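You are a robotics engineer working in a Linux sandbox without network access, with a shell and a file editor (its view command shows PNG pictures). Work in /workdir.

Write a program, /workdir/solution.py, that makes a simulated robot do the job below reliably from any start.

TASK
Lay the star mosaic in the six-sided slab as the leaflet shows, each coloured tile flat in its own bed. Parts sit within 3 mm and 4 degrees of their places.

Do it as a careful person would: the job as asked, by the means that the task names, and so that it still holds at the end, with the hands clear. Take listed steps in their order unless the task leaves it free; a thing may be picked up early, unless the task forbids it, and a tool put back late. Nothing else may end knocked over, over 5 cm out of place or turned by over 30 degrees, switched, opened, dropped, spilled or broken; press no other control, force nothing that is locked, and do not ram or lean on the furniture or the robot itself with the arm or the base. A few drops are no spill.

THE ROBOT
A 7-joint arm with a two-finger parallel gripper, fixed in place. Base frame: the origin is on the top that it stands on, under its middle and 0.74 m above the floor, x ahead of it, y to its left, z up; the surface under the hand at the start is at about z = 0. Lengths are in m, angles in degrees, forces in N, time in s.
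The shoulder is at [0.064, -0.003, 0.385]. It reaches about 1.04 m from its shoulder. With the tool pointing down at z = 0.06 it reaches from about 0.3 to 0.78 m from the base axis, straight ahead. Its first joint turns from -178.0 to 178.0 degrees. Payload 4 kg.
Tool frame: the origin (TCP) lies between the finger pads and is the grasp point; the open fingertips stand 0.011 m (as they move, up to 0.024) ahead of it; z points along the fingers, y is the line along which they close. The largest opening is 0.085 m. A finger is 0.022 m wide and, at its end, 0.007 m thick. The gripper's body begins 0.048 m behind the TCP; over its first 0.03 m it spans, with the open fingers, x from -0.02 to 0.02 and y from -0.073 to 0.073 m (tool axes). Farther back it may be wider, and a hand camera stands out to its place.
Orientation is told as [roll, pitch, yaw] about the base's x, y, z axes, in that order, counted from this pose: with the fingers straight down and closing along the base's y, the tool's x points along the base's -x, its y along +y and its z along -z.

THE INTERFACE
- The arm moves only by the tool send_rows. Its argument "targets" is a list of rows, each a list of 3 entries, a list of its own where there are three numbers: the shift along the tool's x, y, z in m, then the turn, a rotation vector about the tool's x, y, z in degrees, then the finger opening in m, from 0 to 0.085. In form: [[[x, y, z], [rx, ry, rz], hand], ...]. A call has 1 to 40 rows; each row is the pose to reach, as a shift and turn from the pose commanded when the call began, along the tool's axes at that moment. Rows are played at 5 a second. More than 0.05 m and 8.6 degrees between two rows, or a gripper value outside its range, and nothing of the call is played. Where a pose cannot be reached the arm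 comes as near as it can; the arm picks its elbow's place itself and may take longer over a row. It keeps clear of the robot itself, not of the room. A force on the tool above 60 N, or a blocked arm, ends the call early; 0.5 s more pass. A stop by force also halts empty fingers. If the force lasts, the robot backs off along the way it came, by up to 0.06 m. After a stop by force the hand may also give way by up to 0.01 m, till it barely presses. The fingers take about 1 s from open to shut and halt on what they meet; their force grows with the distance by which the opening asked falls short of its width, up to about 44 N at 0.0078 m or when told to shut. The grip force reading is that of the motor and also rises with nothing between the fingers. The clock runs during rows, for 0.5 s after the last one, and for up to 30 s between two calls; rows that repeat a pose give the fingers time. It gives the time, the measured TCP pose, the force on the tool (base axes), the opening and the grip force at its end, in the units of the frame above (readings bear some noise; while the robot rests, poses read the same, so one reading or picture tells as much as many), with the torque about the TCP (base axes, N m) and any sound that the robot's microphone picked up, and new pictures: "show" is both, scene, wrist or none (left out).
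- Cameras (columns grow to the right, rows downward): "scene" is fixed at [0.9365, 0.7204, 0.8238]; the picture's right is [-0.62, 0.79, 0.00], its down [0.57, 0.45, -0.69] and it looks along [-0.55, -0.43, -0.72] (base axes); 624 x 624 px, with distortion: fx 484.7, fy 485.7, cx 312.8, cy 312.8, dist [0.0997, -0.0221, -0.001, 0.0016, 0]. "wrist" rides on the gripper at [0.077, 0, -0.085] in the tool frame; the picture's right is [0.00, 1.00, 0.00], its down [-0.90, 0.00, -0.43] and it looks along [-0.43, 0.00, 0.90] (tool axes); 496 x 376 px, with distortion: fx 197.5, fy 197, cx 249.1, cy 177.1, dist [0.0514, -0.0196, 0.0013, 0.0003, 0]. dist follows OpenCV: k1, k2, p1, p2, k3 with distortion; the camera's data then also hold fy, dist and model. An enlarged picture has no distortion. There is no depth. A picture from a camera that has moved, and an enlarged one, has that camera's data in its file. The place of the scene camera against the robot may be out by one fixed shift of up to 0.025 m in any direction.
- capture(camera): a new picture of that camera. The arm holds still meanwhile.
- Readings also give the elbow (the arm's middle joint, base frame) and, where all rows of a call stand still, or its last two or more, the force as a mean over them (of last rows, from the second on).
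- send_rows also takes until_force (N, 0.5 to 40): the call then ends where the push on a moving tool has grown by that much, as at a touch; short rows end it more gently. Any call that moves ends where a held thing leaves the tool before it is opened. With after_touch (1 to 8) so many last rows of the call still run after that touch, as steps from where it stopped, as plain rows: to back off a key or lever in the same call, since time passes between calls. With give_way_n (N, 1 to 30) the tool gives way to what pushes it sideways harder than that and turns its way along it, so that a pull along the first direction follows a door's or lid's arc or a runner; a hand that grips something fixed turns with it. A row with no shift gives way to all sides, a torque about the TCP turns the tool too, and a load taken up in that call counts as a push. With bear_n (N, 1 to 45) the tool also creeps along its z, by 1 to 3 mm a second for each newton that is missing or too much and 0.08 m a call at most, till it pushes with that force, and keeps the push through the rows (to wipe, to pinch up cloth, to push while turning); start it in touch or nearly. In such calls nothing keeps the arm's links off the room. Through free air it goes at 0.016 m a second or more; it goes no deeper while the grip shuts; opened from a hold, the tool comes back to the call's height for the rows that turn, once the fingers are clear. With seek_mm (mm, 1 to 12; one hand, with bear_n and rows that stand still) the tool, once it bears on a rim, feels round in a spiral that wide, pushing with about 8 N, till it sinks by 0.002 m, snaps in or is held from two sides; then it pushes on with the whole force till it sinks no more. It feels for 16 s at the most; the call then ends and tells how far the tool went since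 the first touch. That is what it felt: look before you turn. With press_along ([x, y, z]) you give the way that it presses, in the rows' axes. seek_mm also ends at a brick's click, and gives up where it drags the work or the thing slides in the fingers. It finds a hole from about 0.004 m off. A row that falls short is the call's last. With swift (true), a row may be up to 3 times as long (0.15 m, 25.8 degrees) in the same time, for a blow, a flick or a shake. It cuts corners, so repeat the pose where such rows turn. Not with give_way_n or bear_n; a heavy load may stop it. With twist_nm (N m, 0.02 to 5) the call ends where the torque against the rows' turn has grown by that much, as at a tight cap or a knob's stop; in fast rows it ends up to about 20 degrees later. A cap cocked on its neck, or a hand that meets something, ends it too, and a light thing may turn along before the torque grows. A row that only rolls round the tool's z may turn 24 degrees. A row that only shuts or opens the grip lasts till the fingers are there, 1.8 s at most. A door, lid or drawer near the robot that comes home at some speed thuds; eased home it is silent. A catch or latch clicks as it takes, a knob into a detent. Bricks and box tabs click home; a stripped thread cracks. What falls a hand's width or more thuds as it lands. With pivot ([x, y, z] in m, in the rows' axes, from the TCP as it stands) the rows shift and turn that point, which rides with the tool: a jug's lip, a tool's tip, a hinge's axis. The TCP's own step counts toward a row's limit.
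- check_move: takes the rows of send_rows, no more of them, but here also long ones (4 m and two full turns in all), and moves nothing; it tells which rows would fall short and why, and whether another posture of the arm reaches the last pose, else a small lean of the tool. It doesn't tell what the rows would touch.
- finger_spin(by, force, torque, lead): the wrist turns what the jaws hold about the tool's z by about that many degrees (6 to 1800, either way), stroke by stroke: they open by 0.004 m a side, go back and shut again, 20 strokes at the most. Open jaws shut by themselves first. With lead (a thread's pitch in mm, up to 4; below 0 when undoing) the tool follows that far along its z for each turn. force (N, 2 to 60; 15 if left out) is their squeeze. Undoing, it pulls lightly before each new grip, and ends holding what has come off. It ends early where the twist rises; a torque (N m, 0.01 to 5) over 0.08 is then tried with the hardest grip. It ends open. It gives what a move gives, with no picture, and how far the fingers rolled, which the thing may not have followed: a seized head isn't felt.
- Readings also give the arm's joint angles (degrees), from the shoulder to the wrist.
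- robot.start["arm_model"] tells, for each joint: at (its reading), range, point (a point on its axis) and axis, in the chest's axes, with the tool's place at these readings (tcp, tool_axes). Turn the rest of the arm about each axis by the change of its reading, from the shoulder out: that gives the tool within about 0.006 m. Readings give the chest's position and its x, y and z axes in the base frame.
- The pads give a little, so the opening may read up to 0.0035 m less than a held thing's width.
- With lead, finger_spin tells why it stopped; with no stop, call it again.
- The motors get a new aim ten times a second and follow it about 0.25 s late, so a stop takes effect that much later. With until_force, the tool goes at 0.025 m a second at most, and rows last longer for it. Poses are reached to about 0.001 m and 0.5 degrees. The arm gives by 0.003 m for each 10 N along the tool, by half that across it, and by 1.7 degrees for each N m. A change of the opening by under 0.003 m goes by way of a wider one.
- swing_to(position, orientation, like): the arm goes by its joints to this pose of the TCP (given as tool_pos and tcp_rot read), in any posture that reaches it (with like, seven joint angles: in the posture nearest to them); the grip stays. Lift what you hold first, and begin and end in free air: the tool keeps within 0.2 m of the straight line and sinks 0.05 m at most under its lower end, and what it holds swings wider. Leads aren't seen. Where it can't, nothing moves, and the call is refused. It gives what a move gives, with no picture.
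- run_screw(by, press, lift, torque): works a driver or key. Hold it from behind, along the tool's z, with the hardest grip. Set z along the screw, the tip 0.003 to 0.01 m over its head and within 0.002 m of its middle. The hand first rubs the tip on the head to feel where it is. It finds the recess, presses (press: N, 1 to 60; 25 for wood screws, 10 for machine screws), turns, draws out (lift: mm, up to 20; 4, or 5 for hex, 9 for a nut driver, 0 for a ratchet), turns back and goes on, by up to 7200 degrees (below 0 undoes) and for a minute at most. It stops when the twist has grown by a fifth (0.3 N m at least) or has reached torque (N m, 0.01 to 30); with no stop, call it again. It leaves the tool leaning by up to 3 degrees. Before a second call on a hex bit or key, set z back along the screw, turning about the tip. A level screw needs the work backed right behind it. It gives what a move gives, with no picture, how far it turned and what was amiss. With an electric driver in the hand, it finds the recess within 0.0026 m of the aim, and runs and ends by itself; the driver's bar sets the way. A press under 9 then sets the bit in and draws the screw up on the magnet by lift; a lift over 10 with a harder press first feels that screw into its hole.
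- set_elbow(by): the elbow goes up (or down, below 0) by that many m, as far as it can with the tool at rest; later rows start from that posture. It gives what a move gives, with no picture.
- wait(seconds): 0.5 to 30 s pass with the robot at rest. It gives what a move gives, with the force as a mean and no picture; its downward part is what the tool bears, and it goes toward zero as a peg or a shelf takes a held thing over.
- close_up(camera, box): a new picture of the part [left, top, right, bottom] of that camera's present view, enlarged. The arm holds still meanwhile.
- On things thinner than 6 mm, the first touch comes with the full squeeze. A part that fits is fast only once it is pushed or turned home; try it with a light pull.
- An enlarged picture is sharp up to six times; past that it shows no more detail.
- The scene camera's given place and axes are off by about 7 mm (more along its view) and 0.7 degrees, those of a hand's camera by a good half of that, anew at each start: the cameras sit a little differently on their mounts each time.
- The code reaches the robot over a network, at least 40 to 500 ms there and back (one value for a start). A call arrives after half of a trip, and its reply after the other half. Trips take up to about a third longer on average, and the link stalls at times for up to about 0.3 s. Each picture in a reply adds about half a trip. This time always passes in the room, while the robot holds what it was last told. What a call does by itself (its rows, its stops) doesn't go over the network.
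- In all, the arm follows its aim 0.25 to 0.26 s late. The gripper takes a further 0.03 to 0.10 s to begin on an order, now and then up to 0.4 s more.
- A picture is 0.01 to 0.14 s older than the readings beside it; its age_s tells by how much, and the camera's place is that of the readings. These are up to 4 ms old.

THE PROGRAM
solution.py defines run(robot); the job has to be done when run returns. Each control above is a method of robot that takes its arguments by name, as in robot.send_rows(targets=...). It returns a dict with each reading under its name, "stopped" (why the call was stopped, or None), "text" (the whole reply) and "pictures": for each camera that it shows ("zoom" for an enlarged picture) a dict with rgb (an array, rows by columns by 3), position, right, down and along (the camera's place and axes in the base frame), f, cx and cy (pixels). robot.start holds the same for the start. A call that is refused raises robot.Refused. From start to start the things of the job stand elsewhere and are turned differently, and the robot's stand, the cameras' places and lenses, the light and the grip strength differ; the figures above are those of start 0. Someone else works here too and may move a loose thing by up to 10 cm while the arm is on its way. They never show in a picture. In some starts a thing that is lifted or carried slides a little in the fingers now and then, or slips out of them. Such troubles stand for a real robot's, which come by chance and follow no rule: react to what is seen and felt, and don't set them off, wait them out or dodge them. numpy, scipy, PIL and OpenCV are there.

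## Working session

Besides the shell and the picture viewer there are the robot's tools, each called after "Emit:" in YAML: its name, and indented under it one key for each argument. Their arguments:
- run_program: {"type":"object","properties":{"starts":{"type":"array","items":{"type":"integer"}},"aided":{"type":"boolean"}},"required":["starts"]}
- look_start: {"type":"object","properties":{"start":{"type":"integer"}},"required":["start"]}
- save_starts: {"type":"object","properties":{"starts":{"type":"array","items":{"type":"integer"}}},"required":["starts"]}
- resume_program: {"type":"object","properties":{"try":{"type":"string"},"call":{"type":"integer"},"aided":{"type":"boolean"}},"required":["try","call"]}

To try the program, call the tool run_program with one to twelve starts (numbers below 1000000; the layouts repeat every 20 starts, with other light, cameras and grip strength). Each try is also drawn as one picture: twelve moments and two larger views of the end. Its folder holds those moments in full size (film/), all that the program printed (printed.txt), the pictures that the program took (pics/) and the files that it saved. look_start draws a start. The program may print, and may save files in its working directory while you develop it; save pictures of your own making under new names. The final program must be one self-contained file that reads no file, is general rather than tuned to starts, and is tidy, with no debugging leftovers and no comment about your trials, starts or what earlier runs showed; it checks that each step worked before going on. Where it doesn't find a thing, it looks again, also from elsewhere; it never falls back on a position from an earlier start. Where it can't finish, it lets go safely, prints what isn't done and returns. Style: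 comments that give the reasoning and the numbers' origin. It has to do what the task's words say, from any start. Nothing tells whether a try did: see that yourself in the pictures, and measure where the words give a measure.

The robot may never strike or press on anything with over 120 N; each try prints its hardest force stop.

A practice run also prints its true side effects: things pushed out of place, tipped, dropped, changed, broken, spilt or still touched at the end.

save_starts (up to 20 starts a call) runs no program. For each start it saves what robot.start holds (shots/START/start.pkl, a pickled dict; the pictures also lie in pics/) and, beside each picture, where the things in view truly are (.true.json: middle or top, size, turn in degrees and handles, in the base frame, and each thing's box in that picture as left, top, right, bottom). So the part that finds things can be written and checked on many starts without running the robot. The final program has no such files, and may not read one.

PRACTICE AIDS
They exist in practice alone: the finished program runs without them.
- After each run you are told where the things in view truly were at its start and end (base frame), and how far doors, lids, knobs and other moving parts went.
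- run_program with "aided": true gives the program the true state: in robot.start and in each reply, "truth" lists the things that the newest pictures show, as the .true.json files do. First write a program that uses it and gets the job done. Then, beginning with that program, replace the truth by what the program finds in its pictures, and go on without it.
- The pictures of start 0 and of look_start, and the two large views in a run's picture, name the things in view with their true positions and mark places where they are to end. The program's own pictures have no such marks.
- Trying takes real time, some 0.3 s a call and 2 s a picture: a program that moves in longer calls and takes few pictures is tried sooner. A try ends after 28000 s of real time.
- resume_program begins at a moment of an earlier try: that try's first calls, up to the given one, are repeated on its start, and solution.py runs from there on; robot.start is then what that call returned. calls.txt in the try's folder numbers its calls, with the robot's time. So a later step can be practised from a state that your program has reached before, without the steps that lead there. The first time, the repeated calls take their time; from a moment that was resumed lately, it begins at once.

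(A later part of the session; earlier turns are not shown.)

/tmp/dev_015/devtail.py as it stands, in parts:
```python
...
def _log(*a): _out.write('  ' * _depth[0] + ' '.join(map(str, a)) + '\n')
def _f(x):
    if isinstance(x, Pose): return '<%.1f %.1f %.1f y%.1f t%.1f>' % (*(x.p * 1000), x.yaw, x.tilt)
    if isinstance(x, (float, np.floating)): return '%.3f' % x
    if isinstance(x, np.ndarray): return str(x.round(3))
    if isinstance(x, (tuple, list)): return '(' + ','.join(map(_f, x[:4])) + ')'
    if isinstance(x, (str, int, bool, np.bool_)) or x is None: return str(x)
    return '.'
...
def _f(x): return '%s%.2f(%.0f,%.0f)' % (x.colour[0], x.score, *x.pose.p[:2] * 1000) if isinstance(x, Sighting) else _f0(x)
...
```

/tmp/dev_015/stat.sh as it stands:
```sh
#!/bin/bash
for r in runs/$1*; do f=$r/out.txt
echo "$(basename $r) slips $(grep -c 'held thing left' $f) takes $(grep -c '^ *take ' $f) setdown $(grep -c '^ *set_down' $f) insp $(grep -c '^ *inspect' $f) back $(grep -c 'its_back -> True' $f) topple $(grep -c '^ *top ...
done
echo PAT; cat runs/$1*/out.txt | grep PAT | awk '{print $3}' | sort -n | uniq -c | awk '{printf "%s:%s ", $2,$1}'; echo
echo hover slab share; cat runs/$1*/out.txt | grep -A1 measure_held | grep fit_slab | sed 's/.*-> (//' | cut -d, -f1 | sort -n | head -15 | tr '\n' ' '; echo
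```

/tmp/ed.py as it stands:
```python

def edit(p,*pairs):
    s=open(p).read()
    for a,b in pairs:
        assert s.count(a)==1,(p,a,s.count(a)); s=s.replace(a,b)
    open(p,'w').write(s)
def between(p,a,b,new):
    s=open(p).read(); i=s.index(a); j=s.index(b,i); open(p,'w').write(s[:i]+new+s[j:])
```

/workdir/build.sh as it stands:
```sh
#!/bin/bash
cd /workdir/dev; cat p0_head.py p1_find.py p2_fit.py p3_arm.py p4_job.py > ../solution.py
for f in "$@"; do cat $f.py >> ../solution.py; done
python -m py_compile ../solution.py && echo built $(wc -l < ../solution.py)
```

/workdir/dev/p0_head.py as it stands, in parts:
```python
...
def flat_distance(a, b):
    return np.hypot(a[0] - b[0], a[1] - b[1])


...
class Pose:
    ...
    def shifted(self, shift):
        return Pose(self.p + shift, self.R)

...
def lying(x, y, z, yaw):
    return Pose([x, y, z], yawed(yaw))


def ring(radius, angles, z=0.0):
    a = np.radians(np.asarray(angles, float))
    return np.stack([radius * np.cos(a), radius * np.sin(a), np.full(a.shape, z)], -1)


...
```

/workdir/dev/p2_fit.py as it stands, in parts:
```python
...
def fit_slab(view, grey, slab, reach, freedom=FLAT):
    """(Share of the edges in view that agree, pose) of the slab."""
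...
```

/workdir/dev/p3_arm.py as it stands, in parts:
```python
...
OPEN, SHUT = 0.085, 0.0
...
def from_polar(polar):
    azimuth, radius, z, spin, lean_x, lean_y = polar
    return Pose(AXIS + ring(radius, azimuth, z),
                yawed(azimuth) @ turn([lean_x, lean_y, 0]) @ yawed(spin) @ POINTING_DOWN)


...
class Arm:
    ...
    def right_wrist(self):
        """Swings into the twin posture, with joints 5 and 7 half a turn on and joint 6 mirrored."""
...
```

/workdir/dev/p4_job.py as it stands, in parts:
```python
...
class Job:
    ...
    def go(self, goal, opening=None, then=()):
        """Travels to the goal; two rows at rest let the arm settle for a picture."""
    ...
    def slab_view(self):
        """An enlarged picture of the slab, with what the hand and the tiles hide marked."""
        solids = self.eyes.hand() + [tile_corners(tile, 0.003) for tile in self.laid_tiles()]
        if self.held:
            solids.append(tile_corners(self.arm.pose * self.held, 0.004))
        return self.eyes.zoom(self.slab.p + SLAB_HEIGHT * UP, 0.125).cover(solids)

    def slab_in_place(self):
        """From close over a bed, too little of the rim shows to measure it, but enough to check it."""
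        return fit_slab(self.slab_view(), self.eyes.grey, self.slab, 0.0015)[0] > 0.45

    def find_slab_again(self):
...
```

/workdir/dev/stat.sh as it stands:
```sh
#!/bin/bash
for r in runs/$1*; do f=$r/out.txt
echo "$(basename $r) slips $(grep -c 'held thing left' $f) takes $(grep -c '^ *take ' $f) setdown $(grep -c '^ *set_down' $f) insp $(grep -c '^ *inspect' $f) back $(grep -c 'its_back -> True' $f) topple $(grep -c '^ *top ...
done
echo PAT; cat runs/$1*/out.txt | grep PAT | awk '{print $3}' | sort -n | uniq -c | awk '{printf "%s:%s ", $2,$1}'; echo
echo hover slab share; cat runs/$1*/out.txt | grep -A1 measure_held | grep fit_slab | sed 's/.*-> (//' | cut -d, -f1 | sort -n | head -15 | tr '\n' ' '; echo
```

```bash
cd /workdir && dev/stat.sh 01[45] | tail -3; grep -h -A4 "^ *find_slab_again" runs/01[45]*/out.txt | grep "fit_slab\|find_slab " | cut -c1-120 | sed 's/<.*>//' | paste - - | awk '{print $3,$6,$8,$9,$10,$11,$12,$13}' | sort | head -30
```

```text
-0.6:6 -0.5:33 -0.4:81 -0.3:160 -0.2:82 -0.1:20 -0.0:1 0.0:1 
hover slab share
0.600 0.625 0.660 0.725 0.750 0.775 0.775 0.789 0.800 0.800 0.800 0.800 0.805 0.809 0.825 
(0.843,) (0.853,)      
(0.853,) (0.909,)      
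(0.863,) (0.938,)      
(0.880,) (0.913,)      
(0.897,) (0.923,)      
(0.906,) (0.863,)      
(0.914,) (0.951,)      
(0.952,) (0.866,)      
```

```bash
cd /workdir && grep -h -A6 "^ *find_slab_again" runs/01[45]*/out.txt | grep "fit_slab\|find_slab \|note\|colour_of" | grep -v colour_of | cut -c1-130 | head -8; grep -h -A80 "^ *find_slab_again" runs/01[45]*/out.txt | grep -B1 "^ *= -> " | grep fit_slab | cut -c1-130
```

```text
  find_slab -> (0.880,<315.2 197.5 0.0 y33.0 t0.0>) 
  find_slab -> (0.913,<414.8 208.6 0.0 y3.0 t0.0>) 
  find_slab -> (0.897,<418.9 109.8 0.0 y12.0 t0.0>) 
  find_slab -> (0.923,<304.7 243.0 0.0 y33.0 t0.0>) 
  find_slab -> (0.914,<447.1 78.5 0.0 y0.0 t0.0>) 
  find_slab -> (0.951,<333.8 201.8 0.0 y30.0 t0.0>) 
  find_slab -> (0.853,<320.3 190.8 0.0 y30.0 t0.0>) 
  find_slab -> (0.909,<333.9 199.0 0.0 y30.0 t0.0>) 
  fit_slab -> (1.000,<316.3 198.6 0.0 y91.7 t0.0>) #83 [err [ 0.3 -0.4 -9. ] y-0.3 tilt0 six-si]
  fit_slab -> (0.986,<415.8 209.6 0.0 y64.0 t0.0>) #95 [err [-0.2  0.6 -9. ] y0.0 tilt0 six-si]
  fit_slab -> (1.000,<419.9 110.7 0.0 y71.2 t0.0>) #72 [err [-0.1 -0.3 -9. ] y0.2 tilt0 six-si]
  fit_slab -> (1.000,<305.5 241.0 0.0 y94.1 t0.0>) #98 [err [-0.5  0.  -9. ] y0.1 tilt0 six-si]
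  fit_slab -> (0.986,<448.0 79.4 0.0 y119.7 t0.0>) #115 [err [ 0.  -0.6 -9. ] y-0.3 tilt0 six-si]
  fit_slab -> (1.000,<335.4 199.9 0.0 y90.0 t0.0>) #78 [err [ 0.4 -0.1 -9. ] y-0.0 tilt0 six-si]
  fit_slab -> (1.000,<318.5 191.8 0.0 y89.6 t0.0>) #81 [err [-0.5 -0.2 -9. ] y-0.4 tilt0 six-si]
  fit_slab -> (1.000,<335.1 199.9 0.0 y90.0 t0.0>) #93 [err [ 0.1 -0.1 -9. ] y-0.0 tilt0 six-si]
  fit_slab -> (1.000,<315.2 205.0 0.0 y90.3 t0.0>) #98 [err [ 0.2  0.  -9. ] y0.3 tilt0 six-si]
  fit_slab -> (1.000,<279.7 267.4 0.0 y89.5 t0.0>) #140 [err [-0.3  0.4 -9. ] y-0.5 tilt0 six-si]
  fit_slab -> (0.986,<306.5 199.5 0.0 y58.1 t0.0>) #87 [err [-0.5  0.5 -9. ] y0.1 tilt0 six-si]
  fit_slab -> (0.972,<386.6 72.5 0.0 y58.3 t0.0>) #81 [err [-0.4 -0.5 -9. ] y0.3 tilt0 six-si]
  fit_slab -> (1.000,<328.9 306.3 -0.0 y89.5 t0.0>) #73 [err [-0.1  0.3 -9. ] y-0.5 tilt0 six-si]
  fit_slab -> (1.000,<346.7 -70.8 0.0 y49.3 t0.0>) #95 [err [ 0.7  0.2 -9. ] y0.3 tilt0 six-si]
  fit_slab -> (1.000,<501.7 187.0 0.0 y111.6 t0.0>) #100 [err [-0.3 -0.  -9. ] y-0.4 tilt0 six-si]
  fit_slab -> (1.000,<307.7 -95.5 -0.0 y45.1 t0.0>) #85 [err [-0.3 -0.5 -9. ] y0.1 tilt0 six-si]
```

```bash
cd /workdir && cat > /tmp/e4.py <<'EOF'
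exec(open('/tmp/ed.py').read())
J='/workdir/dev/p4_job.py'
edit(J,('''        return fit_slab(self.slab_view(), self.eyes.grey, self.slab, 0.0015)[0] > 0.45
''','''        share, slab = fit_slab(self.slab_view(), self.eyes.grey, self.slab, 0.0015)
        # Shifted by a whole bed, it still matches in up to 0.55 of its edges.
        return share > 0.7 and flat_distance(slab.p, self.slab.p) < 0.0015
'''))
EOF
python /tmp/e4.py
cat > dev/testtail.py <<'EOF'

# ---- fault injection
_fill0 = Job.fill; _k = [-1]; _rng = np.random.default_rng(); _lean0 = Job.leans; _mh0 = Job.measure_held; _once = [False]
def _fill(self, colour, angle):
    _k[0] += 1; k = _k[0]; _once[0] = k in (3, 6, 10)
    if k in (0, 4, 9):
        self.slab = lying(*(self.slab.p + ring(_rng.uniform(0.04, 0.1), _rng.uniform(0, 360))), self.slab.yaw + _rng.uniform(-20, 20))
        _log('TEST slab belief', _f(self.slab))
    if k == 5:
        self.go(from_polar([-20, 0.33, 0.16, -120, 0, 0]), OPEN)
        self.arm.right_wrist(); _log('TEST inverted', self.arm.wrist_inverted)
    return _fill0(self, colour, angle)
Job.fill = _fill
def _leans(self, angle):
    return [30, -30, 35, -35] if _k[0] in (2, 7) and angle not in self.laid and angle in (270, 180) else _lean0(self, angle)
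Job.leans = _leans
def _mh(self, colour):
    r = _mh0(self, colour)
    if _once[0]:
        if not hasattr(self, '_off') or self._offk != _k[0]: self._off, self._offk = ring(0.0045, _rng.uniform(0, 360)), _k[0]
        self.held = self.held.shifted(self._off); _log('TEST offset', self._off)
    return r
Job.measure_held = _mh
_lg0 = Job.let_go
def _lg(self, *a): _once[0] = False; return _lg0(self, *a)
Job.let_go = _lg
EOF
./build.sh devtail testtail
```

```text
built 1775
```

Emit:
run_program:
  starts: [146,159,140,143]
  aided: true

```text
start 146: the program ran to its end; ended at 766 s after 679 calls; force stops 0; side effects: none; picture: runs/016_start146/film.png
truly, at the start (base frame, m): six-sided slab middle [0.335, 0.25, 0.009], turned 90.0 degrees; yellow tile middle [0.399, -0.223, 0.015], turned -118.0 degrees; red tile middle [0.325, 0.452, 0.015], turned -85.0 degrees; yellow tile middle [0.379, 0.651, 0.015], turned 107.0 degrees; red tile middle [0.451, 0.03, 0.015], turned -162.0 degrees; yellow tile middle [0.153, -0.059, 0.007], turned -100.0 degrees; red tile middle [0.489, 0.421, 0.007], turned -67.0 degrees; blue tile middle [0.273, -0.233, 0.013], turned 38.0 degrees; teal tile middle [0.401, 0.445, 0.015], turned -81.0 degrees; white tile middle [0.395, -0.091, 0.015], turned 18.0 degrees; blue tile middle [0.449, 0.76, 0.007], turned -71.0 degrees; teal tile middle [0.263, 0.027, 0.007], turned 63.0 degrees; white tile middle [0.589, 0.507, 0.007], turned -19.0 degrees; second tile board middle [0.355, 0.545, 0.004], turned 90.0 degrees; mosaic leaflet middle [0.108, 0.63, 0.133], turned 86.0 degrees
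truly, at the end (base frame, m): six-sided slab middle [0.335, 0.25, 0.009], turned 90.0 degrees; yellow tile middle [0.314, 0.287, 0.021], turned -60.0 degrees; red tile middle [0.356, 0.213, 0.021], turned -60.0 degrees; yellow tile middle [0.378, 0.25, 0.021], turned -179.0 degrees; red tile middle [0.291, 0.251, 0.021], turned -180.0 degrees; yellow tile middle [0.314, 0.213, 0.021], turned -119.0 degrees; red tile middle [0.357, 0.288, 0.021], turned 58.0 degrees; blue tile middle [0.336, 0.325, 0.021], turned -179.0 degrees; teal tile middle [0.269, 0.287, 0.021], turned -120.0 degrees; white tile middle [0.271, 0.211, 0.021], turned 120.0 degrees; blue tile middle [0.336, 0.175, 0.021], turned 0.0 degrees; teal tile middle [0.4, 0.213, 0.021], turned 61.0 degrees; white tile middle [0.401, 0.287, 0.021], turned 120.0 degrees; second tile board middle [0.355, 0.545, 0.004], turned 90.0 degrees
All twelve tiles lie in their beds.
sim time 766 real 642 cpu 43 pictures 113

start 159: the program ran to its end; ended at 1263 s after 1121 calls; force stops 0; side effects: none; picture: runs/016_start159/film.png
truly, at the start (base frame, m): six-sided slab middle [0.308, -0.095, 0.009], turned 45.0 degrees; yellow tile middle [0.104, -0.368, 0.015], turned 146.0 degrees; red tile middle [0.642, 0.227, 0.011], turned 50.0 degrees; yellow tile middle [0.521, -0.245, 0.007], turned -17.0 degrees; red tile middle [0.18, -0.302, 0.015], turned -168.0 degrees; yellow tile middle [0.303, -0.355, 0.007], turned -119.0 degrees; red tile middle [0.789, 0.05, 0.007], turned -145.0 degrees; blue tile middle [-0.05, -0.371, 0.015], turned -38.0 degrees; teal tile middle [0.396, -0.245, 0.007], turned 144.0 degrees; white tile middle [0.176, -0.536, 0.007], turned 107.0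 degrees; blue tile middle [0.537, 0.183, 0.015], turned 34.0 degrees; teal tile middle [0.035, -0.438, 0.015], turned -130.0 degrees; white tile middle [0.7, 0.015, 0.007], turned -59.0 degrees; mosaic leaflet middle [0.412, 0.298, 0.133], turned 46.0 degrees; second tile board middle [0.523, 0.098, 0.004], turned 46.0 degrees
truly, at the end (base frame, m): six-sided slab middle [0.308, -0.095, 0.009], turned 45.0 degrees; yellow tile middle [0.318, -0.054, 0.021], turned -105.0 degrees; red tile middle [0.296, -0.137, 0.021], turned -106.0 degrees; yellow tile middle [0.338, -0.126, 0.021], turned -45.0 degrees; red tile middle [0.276, -0.064, 0.021], turned 134.0 degrees; yellow tile middle [0.266, -0.107, 0.021], turned -164.0 degrees; red tile middle [0.349, -0.084, 0.021], turned -165.0 degrees; blue tile middle [0.327, -0.167, 0.021], turned -165.0 degrees; teal tile middle [0.38, -0.116, 0.021], turned -105.0 degrees; white tile middle [0.361, -0.042, 0.021], turned 135.0 degrees; blue tile middle [0.288, -0.024, 0.021], turned 15.0 degrees; teal tile middle [0.236, -0.076, 0.021], turned -105.0 degrees; white tile middle [0.254, -0.149, 0.021], turned 135.0 degrees; first tile board middle [0.088, -0.323, 0.004], turned 40.0 degrees
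All twelve tiles lie in their beds.
sim time 1262 real 1034 cpu 80 pictures 219

start 140: the program ran to its end; ended at 922 s after 798 calls; force stops 0; side effects: none; picture: runs/016_start140/film.png
truly, at the start (base frame, m): six-sided slab middle [0.335, 0.2, 0.009], turned 90.0 degrees; yellow tile middle [0.399, -0.305, 0.007], turned -1.0 degrees; red tile middle [0.526, 0.168, 0.007], turned 15.0 degrees; yellow tile middle [0.275, 0.517, 0.015], turned 91.0 degrees; red tile middle [0.169, 0.002, 0.007], turned 116.0 degrees; yellow tile middle [0.406, -0.012, 0.015], turned -156.0 degrees; red tile middle [0.504, 0.534, 0.007], turned 67.0 degrees; blue tile middle [0.555, -0.005, 0.007], turned -114.0 degrees; teal tile middle [0.621, 0.246, 0.007], turned -88.0 degrees; white tile middle [0.343, -0.172, 0.015], turned -89.0 degrees; blue tile middle [0.304, 0.651, 0.013], turned 46.0 degrees; teal tile middle [0.147, -0.125, 0.007], turned -120.0 degrees; white tile middle [0.426, 0.431, 0.015], turned 33.0 degrees; first tile board middle [0.355, -0.095, 0.004], turned 90.0 degrees
truly, at the end (base frame, m): six-sided slab middle [0.335, 0.2, 0.009], turned 90.0 degrees; yellow tile middle [0.314, 0.238, 0.021], turned 120.0 degrees; red tile middle [0.291, 0.2, 0.021], turned 1.0 degrees; yellow tile middle [0.379, 0.2, 0.021], turned 0.0 degrees; red tile middle [0.356, 0.236, 0.021], turned 60.0 degrees; yellow tile middle [0.313, 0.163, 0.021], turned -120.0 degrees; red tile middle [0.357, 0.163, 0.021], turned -60.0 degrees; blue tile middle [0.334, 0.125, 0.021], turned 180.0 degrees; teal tile middle [0.4, 0.162, 0.021], turned -120.0 degrees; white tile middle [0.401, 0.237, 0.021], turned -61.0 degrees; blue tile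 middle [0.334, 0.274, 0.021], turned 0.0 degrees; teal tile middle [0.27, 0.236, 0.021], turned -120.0 degrees; white tile middle [0.27, 0.162, 0.021], turned -61.0 degrees; second tile board middle [0.348, 0.499, 0.004], turned 91.0 degrees
All twelve tiles lie in their beds.
sim time 922 real 726 cpu 52 pictures 145

start 143: the program ran to its end; ended at 600 s after 502 calls; force stops 0; side effects: none; picture: runs/016_start143/film.png
truly, at the start (base frame, m): six-sided slab middle [0.416, 0.209, 0.009], turned 4.0 degrees; yellow tile middle [0.46, -0.18, 0.012], turned 161.0 degrees; red tile middle [0.514, 0.437, 0.007], turned -144.0 degrees; yellow tile middle [0.283, 0.414, 0.015], turned -79.0 degrees; red tile middle [0.204, -0.021, 0.007], turned -8.0 degrees; yellow tile middle [0.136, -0.164, 0.007], turned -161.0 degrees; red tile middle [0.412, 0.637, 0.015], turned -169.0 degrees; blue tile middle [0.439, 0.038, 0.015], turned 24.0 degrees; teal tile middle [0.526, 0.544, 0.007], turned 9.0 degrees; white tile middle [0.539, 0.026, 0.007], turned -100.0 degrees; blue tile middle [0.309, 0.595, 0.015], turned -90.0 degrees; teal tile middle [0.18, 0.097, 0.007], turned 160.0 degrees; white tile middle [0.401, 0.495, 0.015], turned -97.0 degrees; first tile board middle [0.355, -0.095, 0.004], turned 90.0 degrees
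truly, at the end (base frame, m): six-sided slab middle [0.416, 0.209, 0.009], turned 4.0 degrees; yellow tile middle [0.413, 0.253, 0.021], turned -86.0 degrees; red tile middle [0.452, 0.234, 0.021], turned -147.0 degrees; yellow tile middle [0.455, 0.191, 0.021], turned -26.0 degrees; red tile middle [0.377, 0.229, 0.021], turned -26.0 degrees; yellow tile middle [0.38, 0.184, 0.021], turned -146.0 degrees; red tile middle [0.418, 0.166, 0.021], turned 92.0 degrees; blue tile middle [0.383, 0.142, 0.021], turned -27.0 degrees; teal tile middle [0.458, 0.146, 0.021], turned 34.0 degrees; white tile middle [0.49, 0.214, 0.021], turned -86.0 degrees; blue tile middle [0.448, 0.277, 0.021], turned -27.0 degrees; teal tile middle [0.374, 0.272, 0.021], turned -145.0 degrees; white tile middle [0.341, 0.205, 0.021], turned -87.0 degrees; first tile board middle [0.355, -0.095, 0.004], turned 90.0 degrees
All twelve tiles lie in their beds.
sim time 600 real 500 cpu 39 pictures 102
```

```bash
cd /workdir && dev/stat.sh 016; for r in runs/016*; do echo == $r; grep -h "TEST\|right_wrist\|^fill\|held thing\|square_up\|set_down\|topple" $r/out.txt | awk '{printf "%s | ", ($1=="fill"? "\n" $0 : ($1=="STOPPED"||$1=="NOTE"? "SLIP" : ($1=="TEST"? $2 ($2=="inverted"?$3:""): $1)))}'; echo; done
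```

```text
016_start140 slips 0 takes 19 setdown 5 insp 9 back 0 topple 0 sq 4 refind 8 wrist 2 gofalse 4 heldfalse 0 | [ 0.06 -0.23  0.14] [err [ 0.1  0.1 -9. ] y-0.0 tilt0 s
016_start143 slips 0 takes 13 setdown 1 insp 3 back 0 topple 0 sq 0 refind 5 wrist 2 gofalse 1 heldfalse 0 | [ 0.11 -0.25 -0.05] [err [-0.4  0.7 -9. ] y0.0 tilt0 si
016_start146 slips 0 takes 14 setdown 1 insp 3 back 1 topple 0 sq 1 refind 6 wrist 2 gofalse 28 heldfalse 0 | [ 0.31 -0.14  0.07] [err [ 0.1 -0.1 -9. ] y-0.1 tilt0 s
016_start159 slips 6 takes 31 setdown 13 insp 23 back 0 topple 0 sq 1 refind 7 wrist 2 gofalse 7 heldfalse 0 | [-0.41  0.36 -0.53] [err [-0.7 -0.6 -9. ] y0.0 tilt0 si
PAT
-0.6:2 -0.5:6 -0.4:32 -0.3:39 -0.2:24 -0.1:3 0.1:1 3.1:1 
hover slab share
0.013 0.042 0.074 0.100 0.109 0.125 0.125 0.133 0.134 0.137 0.175 0.277 0.675 0.825 0.854 
== runs/016_start140
slab | 
fill yellow 30 @45 | 
fill yellow 150 @92 | 
fill yellow 270 @119 | square_up | square_up | set_down | square_up | square_up | set_down | 
fill red 90 @436 | offset | slab | 
fill red 210 @462 | right_wrist | invertedTrue | 
fill red 330 @510 | right_wrist | set_down | 
fill blue 0 @571 | offset | set_down | 
fill blue 180 @628 | 
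fill teal 60 @665 | set_down | slab | 
fill teal 240 @722 | 
fill white 120 @760 | offset | 
fill white 300 @790 | 
== runs/016_start143
slab | 
fill yellow 30 @45 | 
fill yellow 150 @95 | 
fill yellow 270 @127 | 
fill red 90 @157 | set_down | slab | 
fill red 210 @209 | right_wrist | invertedTrue | 
fill red 330 @266 | right_wrist | 
fill blue 0 @308 | offset | 
fill blue 180 @339 | 
fill teal 60 @377 | slab | 
fill teal 240 @415 | 
fill white 120 @449 | offset | 
fill white 300 @479 | 
== runs/016_start146
slab | 
fill yellow 30 @48 | 
fill yellow 150 @97 | set_down | 
fill yellow 270 @192 | 
fill red 90 @235 | offset | slab | 
fill red 210 @268 | right_wrist | invertedTrue | 
fill red 330 @325 | right_wrist | 
fill blue 0 @384 | offset | 
fill blue 180 @425 | 
fill teal 60 @466 | slab | 
fill teal 240 @498 | 
fill white 120 @538 | offset | offset | square_up | 
fill white 300 @608 | 
== runs/016_start159
slab | 
fill yellow 30 @40 | 
fill yellow 150 @90 | 
fill yellow 270 @120 | 
fill red 90 @153 | SLIP | offset | slab | 
fill red 210 @206 | right_wrist | invertedTrue | 
fill red 330 @261 | right_wrist | set_down | set_down | set_down | set_down | set_down | set_down | set_down | SLIP | set_down | set_down | set_down | set_down | set_down | SLIP | 
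fill blue 0 @658 | offset | offset | square_up | set_down | 
fill blue 180 @806 | SLIP | 
fill teal 60 @866 | SLIP | slab | 
fill teal 240 @895 | 
fill white 120 @929 | SLIP | offset | 
fill white 300 @986 | 
fill red 330 @1138 | 
```

```bash
cd /workdir && awk '/^fill red 330 @261/{p=1} /^fill blue 0/{p=0} p' runs/016_start159/out.txt | grep -v "feel -> True\|grip 0\|ELBOW\|colour_of\|= -> \(True\|None\)" | cut -c1-165 | head -130
```

```text
fill red 330 @261
    right_wrist -> None [-41.  32.  38. 129. -40.  31. 101.]
  go -> True [14.41, 0.59, 0.14, -113.65, 0.0, 0.0] j[25, 54, 21, 73, -20, 56, 80] sunk0.01
  note_tiles -> (r1.40(641,228),b1.32(535,182),w1.19(695,16)) #46 n=3
  inspect red <641.3 228.4 9.0 y50.0 t0.0> @278
    go -> True [14.56, 0.6, 0.08, -106.85, 0.0, 0.0] j[23, 60, 18, 71, -20, 52, 86] sunk0.00
    best -> (0.974,<641.5 226.3 11.0 y50.2 t9.0>) #47 [err [-0.5 -0.7 -0. ] y0.2 tilt7 red ti]
    shows_its_back -> False [err [-0.5 -0.7 -0. ] y0.2 tilt7 red ti]
  = -> (<641.5 226.3 11.0 y50.2 t9.0>,(lay,move)) 
  take red <641.5 226.3 11.0 y50.2 t9.0> 330 (lay,move) @281
    go -> True [22.17, 0.63, 0.06, -121.63, -11.46, 8.04] j[37, 73, 29, 48, -18, 71, 62] sunk0.01
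    best -> (0.940,<641.8 226.6 11.3 y50.9 t7.4>) #48 [err [-0.2 -0.4  0.3] y0.9 tilt7 red ti]
    go -> True [21.92, 0.63, 0.07, -120.89, -8.3, 8.76] j[34, 74, 27, 46, -19, 73, 64] sunk0.01
    close_on <641.8 226.6 11.3 y50.9 t7.4> (<643.8 230.2 35.9 y81.4 t12.1>,120,lay) @285
  = -> (<643.8 230.2 35.9 y81.4 t12.1>,120,lay) 
  lay red 330 @291
    go -> True [-16.72, 0.23, 0.07, -178.22, -0.16, 5.0] j[-16, 42, 0, 143, -74, 0, 76] sunk0.00
      best -> (0.964,<274.4 -66.5 49.7 y-44.5 t0.0>) #49 [err [ 0.4 -0.5 -0.3] y0.5 tilt1 red ti]
    measure_held -> True <0.8 0.3 25.6 y29.5 t5.2>
    fit_slab -> (0.980,<307.5 -95.5 -0.0 y165.0 t0.0>) #50 [err [-0.5 -0.5 -9. ] y0.0 tilt0 six-si]
      STOPPED stopped in row 5: the force on the tool changed by as much as was aske [0.1, 0.0, 2.0]
    feel -> False err [0.7 2.  4.1] F[0.1, 0.0, 2.0]
  = -> False 
  set_down False @299
    go -> True [-20.08, 0.46, 0.06, -175.49, -0.71, 5.16] j[4, 58, 38, 100, -46, 46, 42] sunk0.04
      STOPPED stopped in row 9: the force on the tool changed by as much as was aske [-0.1, 0.1, -0.3]
    feel -> False err [-1.3 -3.1  4.3] F[-0.1, 0.1, -0.3]
  go -> True [-21.8, 0.38, 0.14, -173.85, 0.0, 0.0] j[-16, 34, 9, 119, -12, 27, 18] sunk-0.00
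  note_tiles -> (r1.44(487,-160),t1.37(397,-244)) #52 n=2
  inspect red <487.1 -159.9 9.0 y130.0 t0.0> @311
    go -> True [-22.37, 0.38, 0.08, -171.84, 0.0, 0.0] j[-19, 43, 6, 120, -13, 18, 21] sunk0.00
    best -> (0.974,<487.8 -160.6 7.0 y134.5 t0.0>) #53 [err [-0.2  0.4 -0. ] y0.5 tilt0 red ti]
    shows_its_back -> False [err [-0.2  0.4  0. ] y0.5 tilt0 red ti]
  = -> (<487.8 -160.6 7.0 y134.5 t0.0>,(lay,move)) 
  take red <487.8 -160.6 7.0 y134.5 t0.0> 330 (lay,move) @313
    go -> True [-20.54, 0.46, 0.06, -174.93, -0.44, 4.98] j[-14, 52, 10, 98, -12, 36, 15] sunk0.00
    best -> (0.980,<488.1 -160.6 7.0 y134.6 t0.0>) #54 [err [ 0.1  0.4 -0. ] y0.6 tilt0 red ti]
    go -> True [-20.52, 0.46, 0.06, -174.86, -0.45, 4.98] j[-14, 52, 10, 98, -12, 35, 16] sunk0.00
    close_on <488.1 -160.6 7.0 y134.6 t0.0> (<489.1 -160.9 32.0 y-15.4 t5.0>,120,lay) @317
  = -> (<489.1 -160.9 32.0 y-15.4 t5.0>,120,lay) 
  lay red 330 @322
    go -> True [-16.72, 0.23, 0.07, -178.22, -0.16, 5.0] j[-17, 42, 0, 143, -15, 0, 17] sunk0.00
      best -> (0.958,<277.6 -66.8 49.9 y136.1 t0.0>) #55 [err [-0.4 -0.8 -0.1] y1.1 tilt0 red ti]
    measure_held -> True <1.6 0.4 25.8 y-150.9 t5.1>
    fit_slab -> (1.000,<307.4 -95.6 0.0 y165.0 t0.0>) #56 [err [-0.6 -0.6 -9. ] y0.0 tilt0 six-si]
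      STOPPED stopped in row 5: the force on the tool changed by as much as was aske [0.7, -0.6, 0.7]
    feel -> False err [-0.8 -0.6  4.2] F[0.7, -0.6, 0.7]
  = -> False 
  set_down False @328
    go -> True [5.97, 0.41, 0.07, -186.93, 0.52, 5.07] j[11, 48, 8, 109, -13, 29, 6] sunk0.00
      STOPPED stopped in row 9: the force on the tool changed by as much as was aske [-1.4, -0.4, 0.9]
    feel -> False err [ 0.2 -0.5  4.1] F[-1.4, -0.4, 0.9]
  go -> True [6.9, 0.33, 0.14, -187.55, 0.0, 0.0] j[13, 32, 9, 127, -12, 22, 4] sunk0.00
  note_tiles -> (r1.35(468,43),r1.27(260,-57)) #58 n=2
  inspect red <467.7 42.8 9.0 y150.0 t0.0> @337
    go -> True [7.17, 0.33, 0.08, -188.95, 0.0, 0.0] j[10, 41, 4, 129, -15, 11, 6] sunk0.00
    best -> (0.974,<469.1 42.4 15.0 y148.7 t0.0>) #59 [err [ 0.1  0.4 -0. ] y-0.3 tilt0 red ti]
    shows_its_back -> False [err [ 0.1  0.4 -0. ] y-0.3 tilt0 red ti]
  = -> (<469.1 42.4 15.0 y148.7 t0.0>,(lay,move)) 
  take red <469.1 42.4 15.0 y148.7 t0.0> 330 (lay,move) @340
    go -> True [5.86, 0.41, 0.07, -187.17, 0.62, 4.96] j[11, 48, 8, 109, -13, 29, 5] sunk0.00
    best -> (0.973,<469.3 42.2 15.0 y149.1 t0.0>) #60 [err [ 0.3  0.2 -0. ] y0.1 tilt0 red ti]
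    go -> True [5.82, 0.42, 0.07, -186.75, 0.59, 4.97] j[10, 48, 8, 107, -12, 30, 5] sunk-0.00
    close_on <469.3 42.2 15.0 y149.1 t0.0> (<470.3 42.1 40.0 y-0.9 t5.0>,120,lay) @343
  = -> (<470.3 42.1 40.0 y-0.9 t5.0>,120,lay) 
  lay red 330 @349
    go -> True [-16.72, 0.23, 0.07, -178.22, -0.16, 5.0] j[-17, 43, 0, 144, -13, -2, 15] sunk0.00
      best -> (0.980,<275.4 -65.9 47.5 y135.8 t0.0>) #61 [err [-0.6  0.1 -0.5] y0.8 tilt1 red ti]
    measure_held -> True <2.1 0.2 24.8 y-150.6 t4.8>
    fit_slab -> (1.000,<307.2 -95.4 -0.0 y165.1 t0.0>) #62 [err [-0.8 -0.4 -9. ] y0.1 tilt0 six-si]
      STOPPED stopped in row 5: the force on the tool changed by as much as was aske [1.0, 0.7, 0.9]
    feel -> False err [ 0.4 -0.3  3.5] F[1.0, 0.7, 0.9]
  = -> False 
  set_down False @355
    go -> True [5.94, 0.41, 0.07, -186.66, 0.56, 4.77] j[10, 48, 7, 108, -12, 29, 5] sunk-0.00
      STOPPED stopped in row 9: the force on the tool changed by as much as was aske [0.2, 0.0, 0.3]
    feel -> False err [-2.5  1.7  4.1] F[0.2, 0.0, 0.3]
  go -> True [7.24, 0.33, 0.14, -188.09, 0.0, 0.0] j[13, 31, 8, 128, -11, 22, 4] sunk0.00
  note_tiles -> (r1.35(465,44),r1.33(255,-56)) #64 n=2
  inspect red <465.5 44.0 9.0 y150.0 t0.0> @364
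    go -> True [7.42, 0.33, 0.08, -189.23, 0.0, 0.0] j[10, 41, 4, 129, -14, 11, 5] sunk-0.00
    best -> (0.921,<466.2 44.2 15.0 y149.1 t0.0>) #65 [err [-0.8  0.2 -0. ] y0.1 tilt0 red ti]
    shows_its_back -> False [err [-0.8  0.2 -0. ] y0.1 tilt0 red ti]
  = -> (<466.2 44.2 15.0 y149.1 t0.0>,(lay,move)) 
  take red <466.2 44.2 15.0 y149.1 t0.0> 330 (lay,move) @367
    go -> True [6.15, 0.41, 0.07, -187.03, 0.61, 4.96] j[10, 48, 7, 108, -12, 29, 4] sunk0.00
    best -> (0.987,<466.2 44.1 15.0 y149.7 t0.0>) #66 [err [-0.8  0.1 -0. ] y0.7 tilt0 red ti]
    go -> True [6.14, 0.41, 0.07, -186.45, 0.56, 4.97] j[10, 48, 7, 108, -12, 29, 4] sunk0.00
    close_on <466.2 44.1 15.0 y149.7 t0.0> (<467.2 44.1 40.0 y-0.3 t5.0>,120,lay) @371
  = -> (<467.2 44.1 40.0 y-0.3 t5.0>,120,lay) 
  lay red 330 @376
    go -> True [-16.72, 0.23, 0.07, -178.22, -0.16, 5.0] j[-17, 42, 0, 143, -12, 0, 14] sunk0.00
      best -> (0.942,<278.0 -65.2 50.3 y135.8 t0.0>) #67 [err [-0.  -0.2 -0.7] y0.8 tilt0 red ti]
    measure_held -> True <1.4 0.5 25.3 y-150.7 t5.0>
    fit_slab -> (1.000,<307.0 -95.6 -0.0 y165.1 t0.0>) #68 [err [-1.  -0.6 -9. ] y0.1 tilt0 six-si]
      STOPPED stopped in row 5: the force on the tool changed by as much as was aske [1.0, 0.2, 1.4]
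    feel -> False err [1.  0.7 3.5] F[1.0, 0.2, 1.4]
  = -> False 
  set_down False @382
    go -> True [5.98, 0.41, 0.07, -171.77, -0.42, 4.99] j[8, 48, 4, 107, -5, 30, 12] sunk-0.00
      STOPPED stopped in row 9: the force on the tool changed by as much as was aske [0.0, -0.2, 0.3]
    feel -> False err [-1.3  0.4  3.8] F[0.0, -0.2, 0.3]
  go -> True [3.49, 0.33, 0.14, -169.23, 0.0, 0.0] j[6, 31, 3, 128, -3, 21, 14] sunk-0.00
  note_tiles -> (r1.33(466,45),r1.21(264,-69)) #70 n=2
  inspect red <466.2 44.8 9.0 y170.0 t0.0> @392
    go -> True [3.21, 0.33, 0.08, -166.23, 0.0, 0.0] j[4, 41, 1, 128, -3, 11, 16] sunk-0.00
    best -> (0.974,<467.9 43.2 15.0 y164.0 t0.0>) #71 [err [-0.1  0.2 -0. ] y-0.0 tilt0 red ti]
    shows_its_back -> False [err [-0.1  0.2 -0. ] y-0.0 tilt0 red ti]
  = -> (<467.9 43.2 15.0 y164.0 t0.0>,(lay,move)) 
  take red <467.9 43.2 15.0 y164.0 t0.0> 330 (lay,move) @395
    go -> True [6.12, 0.41, 0.07, -172.12, -0.69, 4.95] j[9, 48, 4, 108, -4, 28, 12] sunk0.00
    best -> (1.000,<468.1 43.2 15.0 y164.6 t0.0>) #72 [err [ 0.1  0.2 -0. ] y0.6 tilt0 red ti]
    go -> True [6.11, 0.41, 0.07, -171.55, -0.74, 4.95] j[9, 48, 4, 108, -4, 29, 12] sunk-0.00
    close_on <468.1 43.2 15.0 y164.6 t0.0> (<469.1 43.4 40.0 y14.6 t5.0>,120,lay) @398
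  = -> (<469.1 43.4 40.0 y14.6 t5.0>,120,lay) 
  lay red 330 @405
    go -> True [-16.72, 0.23, 0.07, -178.22, -0.16, 5.0] j[-18, 42, 0, 143, -10, 0, 13] sunk-0.00
      best -> (0.900,<276.3 -68.1 50.2 y136.3 t0.0>) #73 [err [ 0.3 -0.1  0.2] y1.3 tilt1 red ti]
    measure_held -> True <1.2 0.4 24.8 y-151.0 t5.3>
    fit_slab -> (0.980,<307.4 -95.5 -0.0 y165.0 t0.0>) #74 [err [-0.6 -0.5 -9. ] y0.0 tilt0 six-si]
      STOPPED stopped in row 5: the force on the tool changed by as much as was aske [-0.1, 0.1, 0.5]
    feel -> False err [0.3 0.6 3.5] F[-0.1, 0.1, 0.5]
  = -> False 
  set_down False @411
    go -> True [5.97, 0.41, 0.07, -172.04, -0.44, 5.29] j[8, 48, 3, 108, -4, 30, 11] sunk-0.00
      STOPPED stopped in row 9: the force on the tool changed by as much as was aske [-0.2, 0.1, 0.2]
    feel -> False err [ 0.9 -0.5  4.3] F[-0.2, 0.1, 0.2]
  go -> True [3.38, 0.33, 0.14, -169.64, 0.0, 0.0] j[5, 31, 2, 127, -3, 22, 13] sunk-0.00
  note_tiles -> (r1.34(468,44),y1.27(348,-150),r1.21(262,-70)) #76 n=3
  inspect red <468.1 43.7 9.0 y170.0 t0.0> @421
```

```bash
cd /workdir && awk '/^fill red 90/{p=1} /^fill red 330/{p=0} p' runs/016_start159/out.txt | grep -v "feel -> True\|grip 0\|ELBOW\|colour_of\|= -> \(True\|None\)" | cut -c1-175 | head -70; echo ......;  awk '/^fill red 330 @261/{p=1} p' runs/016_start159/out.txt | grep -v "feel -> True\|grip 0\|ELBOW\|colour_of\|= -> \(True\|None\)\|go -> True" | cut -c1-175 | awk '/@6[0-9][0-9]/{p=1} /^fill blue 180/{p=0; exit} p' | head -90
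```

```text
fill red 90 @153
  go -> True [-76.99, 0.38, 0.14, -41.52, 0.0, 0.0] j[-70, 34, 9, 119, -10, 28, 148] sunk0.00
  note_tiles -> (t1.50(31,-442),r1.42(179,-302)) #28 n=2
  take red <179.3 -301.6 9.0 y10.0 t0.0> 90 (lay,move) @159
    go -> True [-67.8, 0.32, 0.06, -72.2, -4.76, -1.53] j[-57, 44, 9, 132, -23, 3, 126] sunk0.00
    best -> (1.000,<180.1 -302.1 15.0 y12.4 t0.0>) #29 [err [ 0.1 -0.1 -0. ] y0.4 tilt0 red ti]
    go -> True [-67.72, 0.32, 0.07, -69.92, -4.7, -1.72] j[-56, 43, 9, 132, -22, 4, 127] sunk0.00
    close_on <180.1 -302.1 15.0 y12.4 t0.0> (<180.9 -301.4 40.0 y42.4 t5.0>,120,lay) @163
  = -> (<180.9 -301.4 40.0 y42.4 t5.0>,120,lay) 
  lay red 90 @168
      STOPPED stopped in row 10: the held thing left the tool; the commanded pose is [-0.3, 0.7, -0.1]
    go -> False [-16.83, 0.23, 0.07, -178.18, -0.16, 5.0] j[-17, 42, -1, 143, -73, -1, 75] sunk-0.00
  = -> False 
  go -> True [-35.44, 0.24, 0.14, -71.36, 0.0, 0.0] j[-29, 26, 9, 144, -21, 11, 131] sunk0.00
  note_tiles -> (t1.49(392,-239),r1.46(284,-141),w1.10(212,-1)) #30 n=3
  go -> True [-46.06, 0.3, 0.14, -57.44, 0.0, 0.0] j[-39, 29, 10, 133, -14, 19, 137] sunk-0.00
  note_tiles -> (t1.46(394,-243),r1.31(282,-139)) #31 n=2
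  inspect red <281.5 -139.1 9.0 y150.0 t0.0> @177
    go -> True [-43.81, 0.31, 0.08, -46.05, 0.0, 0.0] j[-42, 40, 2, 133, -10, 7, 144] sunk-0.00
    best -> (0.933,<284.0 -134.5 30.4 y153.4 t20.3>) #32 [err [ 0.  -0.5  0.4] y0.4 tilt22 red ti]
    shows_its_back -> False [err [ 0.  -0.5  0.4] y0.4 tilt22 red ti]
  = -> (<284.0 -134.5 30.4 y153.4 t20.3>,(lay,move)) 
  take red <284.0 -134.5 30.4 y153.4 t20.3> 90 (lay,move) @179
    go -> True [-32.56, 0.28, 0.08, -144.94, 6.94, 21.92] j[-18, 51, 29, 117, -36, 47, 76] sunk0.02
    best -> (0.958,<284.1 -134.3 29.5 y153.4 t21.9>) #33 [err [ 0.1 -0.3 -0.5] y0.4 tilt22 red ti]
    go -> True [-32.25, 0.28, 0.08, -145.28, 5.74, 24.31] j[-16, 52, 30, 114, -34, 50, 73] sunk0.02
    close_on <284.1 -134.3 29.5 y153.4 t21.9> (<290.3 -141.9 52.5 y5.2 t25.0>,120,lay) @185
  = -> (<290.3 -141.9 52.5 y5.2 t25.0>,120,lay) 
  lay red 90 @190
    go -> True [-16.84, 0.23, 0.07, -178.17, -0.16, 5.0] j[-15, 42, 2, 143, -59, 1, 61] sunk-0.00
      best -> (0.922,<277.1 -65.8 51.0 y135.2 t0.0>) #34 [err [ 0.1  0.2 -1. ] y-0.8 tilt3 red ti]
    measure_held -> True <1.3 0.2 25.5 y-149.9 t5.2>
    TEST offset [0.00363623 0.00265101 0.        ]
    fit_slab -> (1.000,<307.3 -95.7 0.0 y45.1 t0.0>) #35 [err [-0.7 -0.7 -9. ] y0.1 tilt0 six-si]
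  seated red 90 @200
    go -> True [-16.84, 0.23, 0.07, -178.17, -0.16, 5.0] j[-18, 43, -1, 143, -58, -1, 60] sunk-0.00
    STOPPED stopped in row 8: the force on the tool changed by as much as was aske [0.3, -0.6, 1.5]
    PAT rise -0.2 [0.3, -0.6, 1.5] [err [ 2.1 -1.4  1.3] y-30.0 tilt0 red ti]
TEST slab belief <303.8 -183.7 0.0 y63.2 t0.0>
fill red 210 @206
  go -> True [3.77, 0.65, 0.14, -177.6, 0.0, 0.0] j[16, 62, 32, 57, -30, 67, 18] sunk0.02
  note_tiles -> (r1.49(643,224),w1.48(701,14),r1.38(787,50)) #37 n=3
  inspect red <787.3 50.4 9.0 y30.0 t0.0> @209
    go -> True [3.34, 0.65, 0.08, -176.85, 0.0, 0.0] j[15, 68, 30, 57, -31, 62, 20] sunk0.01
    best -> (0.974,<788.3 50.0 7.0 y35.4 t0.0>) #38 [err [-0.7 -0.  -0. ] y0.4 tilt0 red ti]
    shows_its_back -> False [err [-0.7 -0.   0. ] y0.4 tilt0 red ti]
  = -> (<788.3 50.0 7.0 y35.4 t0.0>,(lay,move)) 
  take red <788.3 50.0 7.0 y35.4 t0.0> 210 (lay,move) @211
    go -> True [3.92, 0.73, 0.06, -178.5, 0.13, -5.0] j[12, 77, 30, 36, -32, 66, 12] sunk0.01
    best -> (1.000,<788.5 49.9 7.0 y35.1 t0.0>) #39 [err [-0.5 -0.1 -0. ] y0.1 tilt0 red ti]
    go -> True [3.91, 0.73, 0.06, -178.84, 0.1, -5.0] j[11, 77, 30, 37, -32, 66, 13] sunk0.01
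    close_on <788.5 49.9 7.0 y35.1 t0.0> (<787.5 49.8 32.0 y5.1 t5.0>,60,lay) @215
  = -> (<787.5 49.8 32.0 y5.1 t5.0>,60,lay) 
  lay red 210 @222
    go -> True [-43.01, 0.34, 0.07, -73.81, 4.8, 1.39] j[-50, 44, -3, 127, -14, 12, 125] sunk-0.00
      best -> (0.942,<306.3 -226.3 47.6 y93.4 t0.0>) #40 [err [ 0.3 -0.3  0.6] y-0.6 tilt1 red ti]
    measure_held -> True <-0.2 0.2 24.7 y-30.2 t5.1>
    fit_slab -> (0.134,<304.3 -183.7 0.0 y62.7 t0.0>) #41 [err [ -1.7  42.3 -47. ] y28.7 tilt1 red ti]
    find_slab_again @226
      go -> True [-37.0, 0.31, 0.13, -180.0, 0.0, 0.0] j[-14, 34, 32, 134, -49, 24, 51] sunk0.01
      find_slab -> (0.693,<308.8 -97.7 0.0 y45.0 t0.0>) 
      fit_slab -> (1.000,<307.3 -95.7 -0.0 y165.1 t0.0>) #43 [err [-0.7 -0.7 -9. ] y0.1 tilt0 six-si]
    go -> True [-16.25, 0.3, 0.07, -178.8, 0.11, -5.1] j[-30, 44, -16, 139, -60, -12, 62] sunk0.01
      best -> (0.853,<350.1 -89.7 48.3 y13.8 t0.0>) #44 [err [ 1.1 -0.7  2.3] y-1.2 tilt3 red ti]
    measure_held -> True <0.7 0.2 24.8 y-29.3 t4.7>
  seated red 210 @241
    go -> True [-16.28, 0.3, 0.07, -178.66, -0.0, 0.0] j[-8, 42, 11, 135, -69, 8, 70] sunk0.00
    STOPPED stopped in row 5: the force on the tool changed by as much as was aske [0.6, -0.1, -0.1]
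    PAT rise -0.5 [0.6, -0.1, -0.1] [err [-1.3 -0.7  0.1] y-29.7 tilt0 red ti]
go -> True [-20.0, 0.33, 0.16, -120.0, 0.0, 0.0] j[-1, 30, 25, 128, -27, 28, 88] sunk0.01
......
  inspect red <469.0 42.0 9.0 y170.0 t0.0> @604
    best -> (0.974,<468.1 42.4 15.0 y166.3 t0.0>) #113 [err [ 0.1  0.4 -0. ] y0.3 tilt0 red ti]
    shows_its_back -> False [err [ 0.1  0.4 -0. ] y0.3 tilt0 red ti]
  = -> (<468.1 42.4 15.0 y166.3 t0.0>,(lay,move)) 
  take red <468.1 42.4 15.0 y166.3 t0.0> 330 (lay,move) @607
    best -> (1.000,<468.1 42.3 15.0 y166.5 t0.0>) #114 [err [ 0.1  0.3 -0. ] y0.5 tilt0 red ti]
    close_on <468.1 42.3 15.0 y166.5 t0.0> (<469.1 42.6 40.0 y16.5 t5.0>,120,lay) @612
  = -> (<469.1 42.6 40.0 y16.5 t5.0>,120,lay) 
  lay red 330 @618
      best -> (0.936,<279.4 -64.3 50.8 y135.6 t0.0>) #115 [err [ 0.4 -0.3 -0.2] y0.6 tilt1 red ti]
    measure_held -> True <1.6 0.2 25.6 y-150.2 t4.7>
    fit_slab -> (1.000,<307.5 -95.3 -0.0 y165.0 t0.0>) #116 [err [-0.5 -0.3 -9. ] y0.0 tilt0 six-si]
      STOPPED stopped in row 5: the force on the tool changed by as much as was aske [0.8, -0.6, 0.9]
    feel -> False err [-0.5 -2.3  4.1] F[0.8, -0.6, 0.9]
  = -> False 
  set_down False @624
      STOPPED stopped in row 9: the force on the tool changed by as much as was aske [0.2, 0.1, 1.5]
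    feel -> False err [-1.1  1.   4.3] F[0.2, 0.1, 1.5]
  note_tiles -> (r1.41(467,44),r1.32(257,-58)) #118 n=2
  inspect red <467.4 44.4 9.0 y150.0 t0.0> @633
    best -> (0.947,<467.8 43.7 15.0 y148.8 t0.0>) #119 [err [-0.2 -0.3 -0. ] y-0.2 tilt0 red ti]
    shows_its_back -> False [err [-0.2 -0.3 -0. ] y-0.2 tilt0 red ti]
  = -> (<467.8 43.7 15.0 y148.8 t0.0>,(lay,move)) 
  take red <467.8 43.7 15.0 y148.8 t0.0> 330 (lay,move) @636
    best -> (0.973,<468.0 43.4 15.0 y148.8 t0.0>) #120 [err [-0.  -0.6 -0. ] y-0.2 tilt0 red ti]
    close_on <468.0 43.4 15.0 y148.8 t0.0> (<468.8 41.8 40.2 y-61.2 t10.0>,60,lay) @641
  = -> (<468.8 41.8 40.2 y-61.2 t10.0>,60,lay) 
  lay red 330 @647
      best -> (0.980,<278.5 -66.9 51.6 y134.3 t1.6>) #121 [err [-0.5 -0.9 -0.4] y-0.7 tilt2 red ti]
    measure_held -> True <3.3 0.1 25.8 y150.2 t11.5>
    fit_slab -> (0.980,<307.2 -95.7 -0.0 y164.9 t0.0>) #122 [err [-0.8 -0.7 -9. ] y-0.1 tilt0 six-si]
      STOPPED stopped in row 5: the force on the tool changed by as much as was aske [0.5, 0.3, 0.4]
    feel -> False err [-1.3  0.4  3.4] F[0.5, 0.3, 0.4]
  = -> False 
  set_down False @653
      STOPPED stopped in row 2: the held thing left the tool; the commanded pose is  [-0.7, 0.2, -0.6]
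    feel -> False err [-0.2  1.1 32.6] F[-0.7, 0.2, -0.6]
= -> False 
fill blue 0 @658
  note_tiles -> (b1.46(-52,-372),t1.39(34,-442)) #124 n=2
  take blue <-51.7 -371.6 9.0 y140.0 t0.0> 0 (lay,move) @663
    best -> (0.960,<-51.0 -371.0 15.0 y143.0 t0.0>) #125 [err [-1. -0. -0.] y1.0 tilt0 blue t]
    best -> (1.000,<-50.4 -371.6 15.0 y142.8 t0.0>) #126 [err [-0.4 -0.6 -0. ] y0.8 tilt0 blue t]
    close_on <-50.4 -371.6 15.0 y142.8 t0.0> (<-47.9 -371.9 40.2 y172.8 t15.0>,120,lay) @673
  = -> (<-47.9 -371.9 40.2 y172.8 t15.0>,120,lay) 
  lay blue 0 @680
      best -> (0.942,<235.0 -76.1 48.4 y75.0 t0.0>) #127 [err [ 0.  -0.1  0.4] y1.0 tilt0 blue t]
    measure_held -> True <-4.5 0.1 24.9 y30.8 t14.9>
    TEST offset [ 0.00197366 -0.00404409  0.        ]
    fit_slab -> (0.700,<307.5 -95.3 0.0 y165.1 t0.0>) #128 [err [-0.5 -0.3 -9. ] y0.1 tilt0 six-si]
    find_slab_again @690
      find_slab -> (0.859,<306.3 -93.7 0.0 y45.0 t0.0>) 
      fit_slab -> (1.000,<307.2 -95.7 0.0 y165.0 t0.0>) #130 [err [-0.8 -0.7 -9. ] y0.0 tilt0 six-si]
      best -> (0.933,<240.2 -76.4 49.3 y74.9 t0.0>) #131 [err [0.2 0.6 0.3] y0.9 tilt0 blue t]
    measure_held -> True <-3.9 0.2 24.5 y30.6 t14.7>
    TEST offset [ 0.00197366 -0.00404409  0.        ]
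  seated blue 0 @714
      STOPPED stopped in row 5: the force on the tool changed by as much as was aske [-0.5, -0.3, 1.3]
    feel -> False err [1.6 1.3 1.3] F[-0.5, -0.3, 1.3]
  = -> False 
  find_slab_again @724
    find_slab -> (0.954,<309.2 -93.7 0.0 y45.0 t0.0>) 
    fit_slab -> (1.000,<307.5 -95.6 0.0 y-75.0 t0.0>) #134 [err [-0.5 -0.6 -9. ] y-0.0 tilt0 six-si]
  square_up 0 @727
  seated blue 0 @748
  = -> False 
  note_tiles -> (b1.50(230,-72),t1.41(394,-244)) #136 n=2
  note_tiles -> (b1.50(234,-76),t1.49(392,-240),w1.03(198,-14)) #137 n=3
  inspect blue <234.1 -76.0 9.0 y80.0 t0.0> @753
    best -> (0.945,<237.6 -77.7 25.6 y74.2 t14.0>) #138 [err [ 0.6 -0.7  0.6] y0.2 tilt13 blue t]
  = -> (<237.6 -77.7 25.6 y74.2 t14.0>,(move)) 
  take blue <237.6 -77.7 25.6 y74.2 t14.0> 0 (move) @756
    best -> (1.000,<237.0 -77.6 26.2 y74.9 t7.7>) #139 [err [-0.  -0.6  1.2] y0.9 tilt13 blue t]
    close_on <237.0 -77.6 26.2 y74.9 t7.7> (<234.1 -80.0 52.0 y107.4 t20.4>,120,move) @763
  = -> (<234.1 -80.0 52.0 y107.4 t20.4>,120,move) 
  set_down False @768
      STOPPED stopped in row 9: the force on the tool changed by as much as was aske [-0.3, 0.4, -0.8]
    feel -> False err [ 1.4 -0.4  7.7] F[-0.3, 0.4, -0.8]
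  note_tiles -> (b1.37(290,-339),w1.21(178,-535)) #141 n=2
  inspect blue <289.6 -338.6 9.0 y50.0 t0.0> @777
    best -> (0.974,<291.3 -337.9 7.0 y45.6 t0.0>) #142 [err [ 0.3  0.1 -0. ] y0.6 tilt0 blue t]
    shows_its_back -> False [err [0.3 0.1 0. ] y0.6 tilt0 blue t]
  = -> (<291.3 -337.9 7.0 y45.6 t0.0>,(lay,move)) 
  take blue <291.3 -337.9 7.0 y45.6 t0.0> 0 (lay,move) @779
    best -> (1.000,<291.0 -338.0 7.0 y45.8 t0.0>) #143 [err [ 0. -0. -0.] y0.8 tilt0 blue t]
    close_on <291.0 -338.0 7.0 y45.8 t0.0> (<291.0 -338.0 31.6 y75.8 t0.0>,120,lay) @783
  = -> (<291.0 -338.0 31.6 y75.8 t0.0>,120,lay) 
  lay blue 0 @790
      best -> (0.938,<327.8 -164.4 48.1 y15.3 t0.0>) #144 [err [-0.2 -0.4  0.1] y0.3 tilt0 blue t]
    measure_held -> True <-0.2 0.1 24.4 y29.6 t0.4>
```

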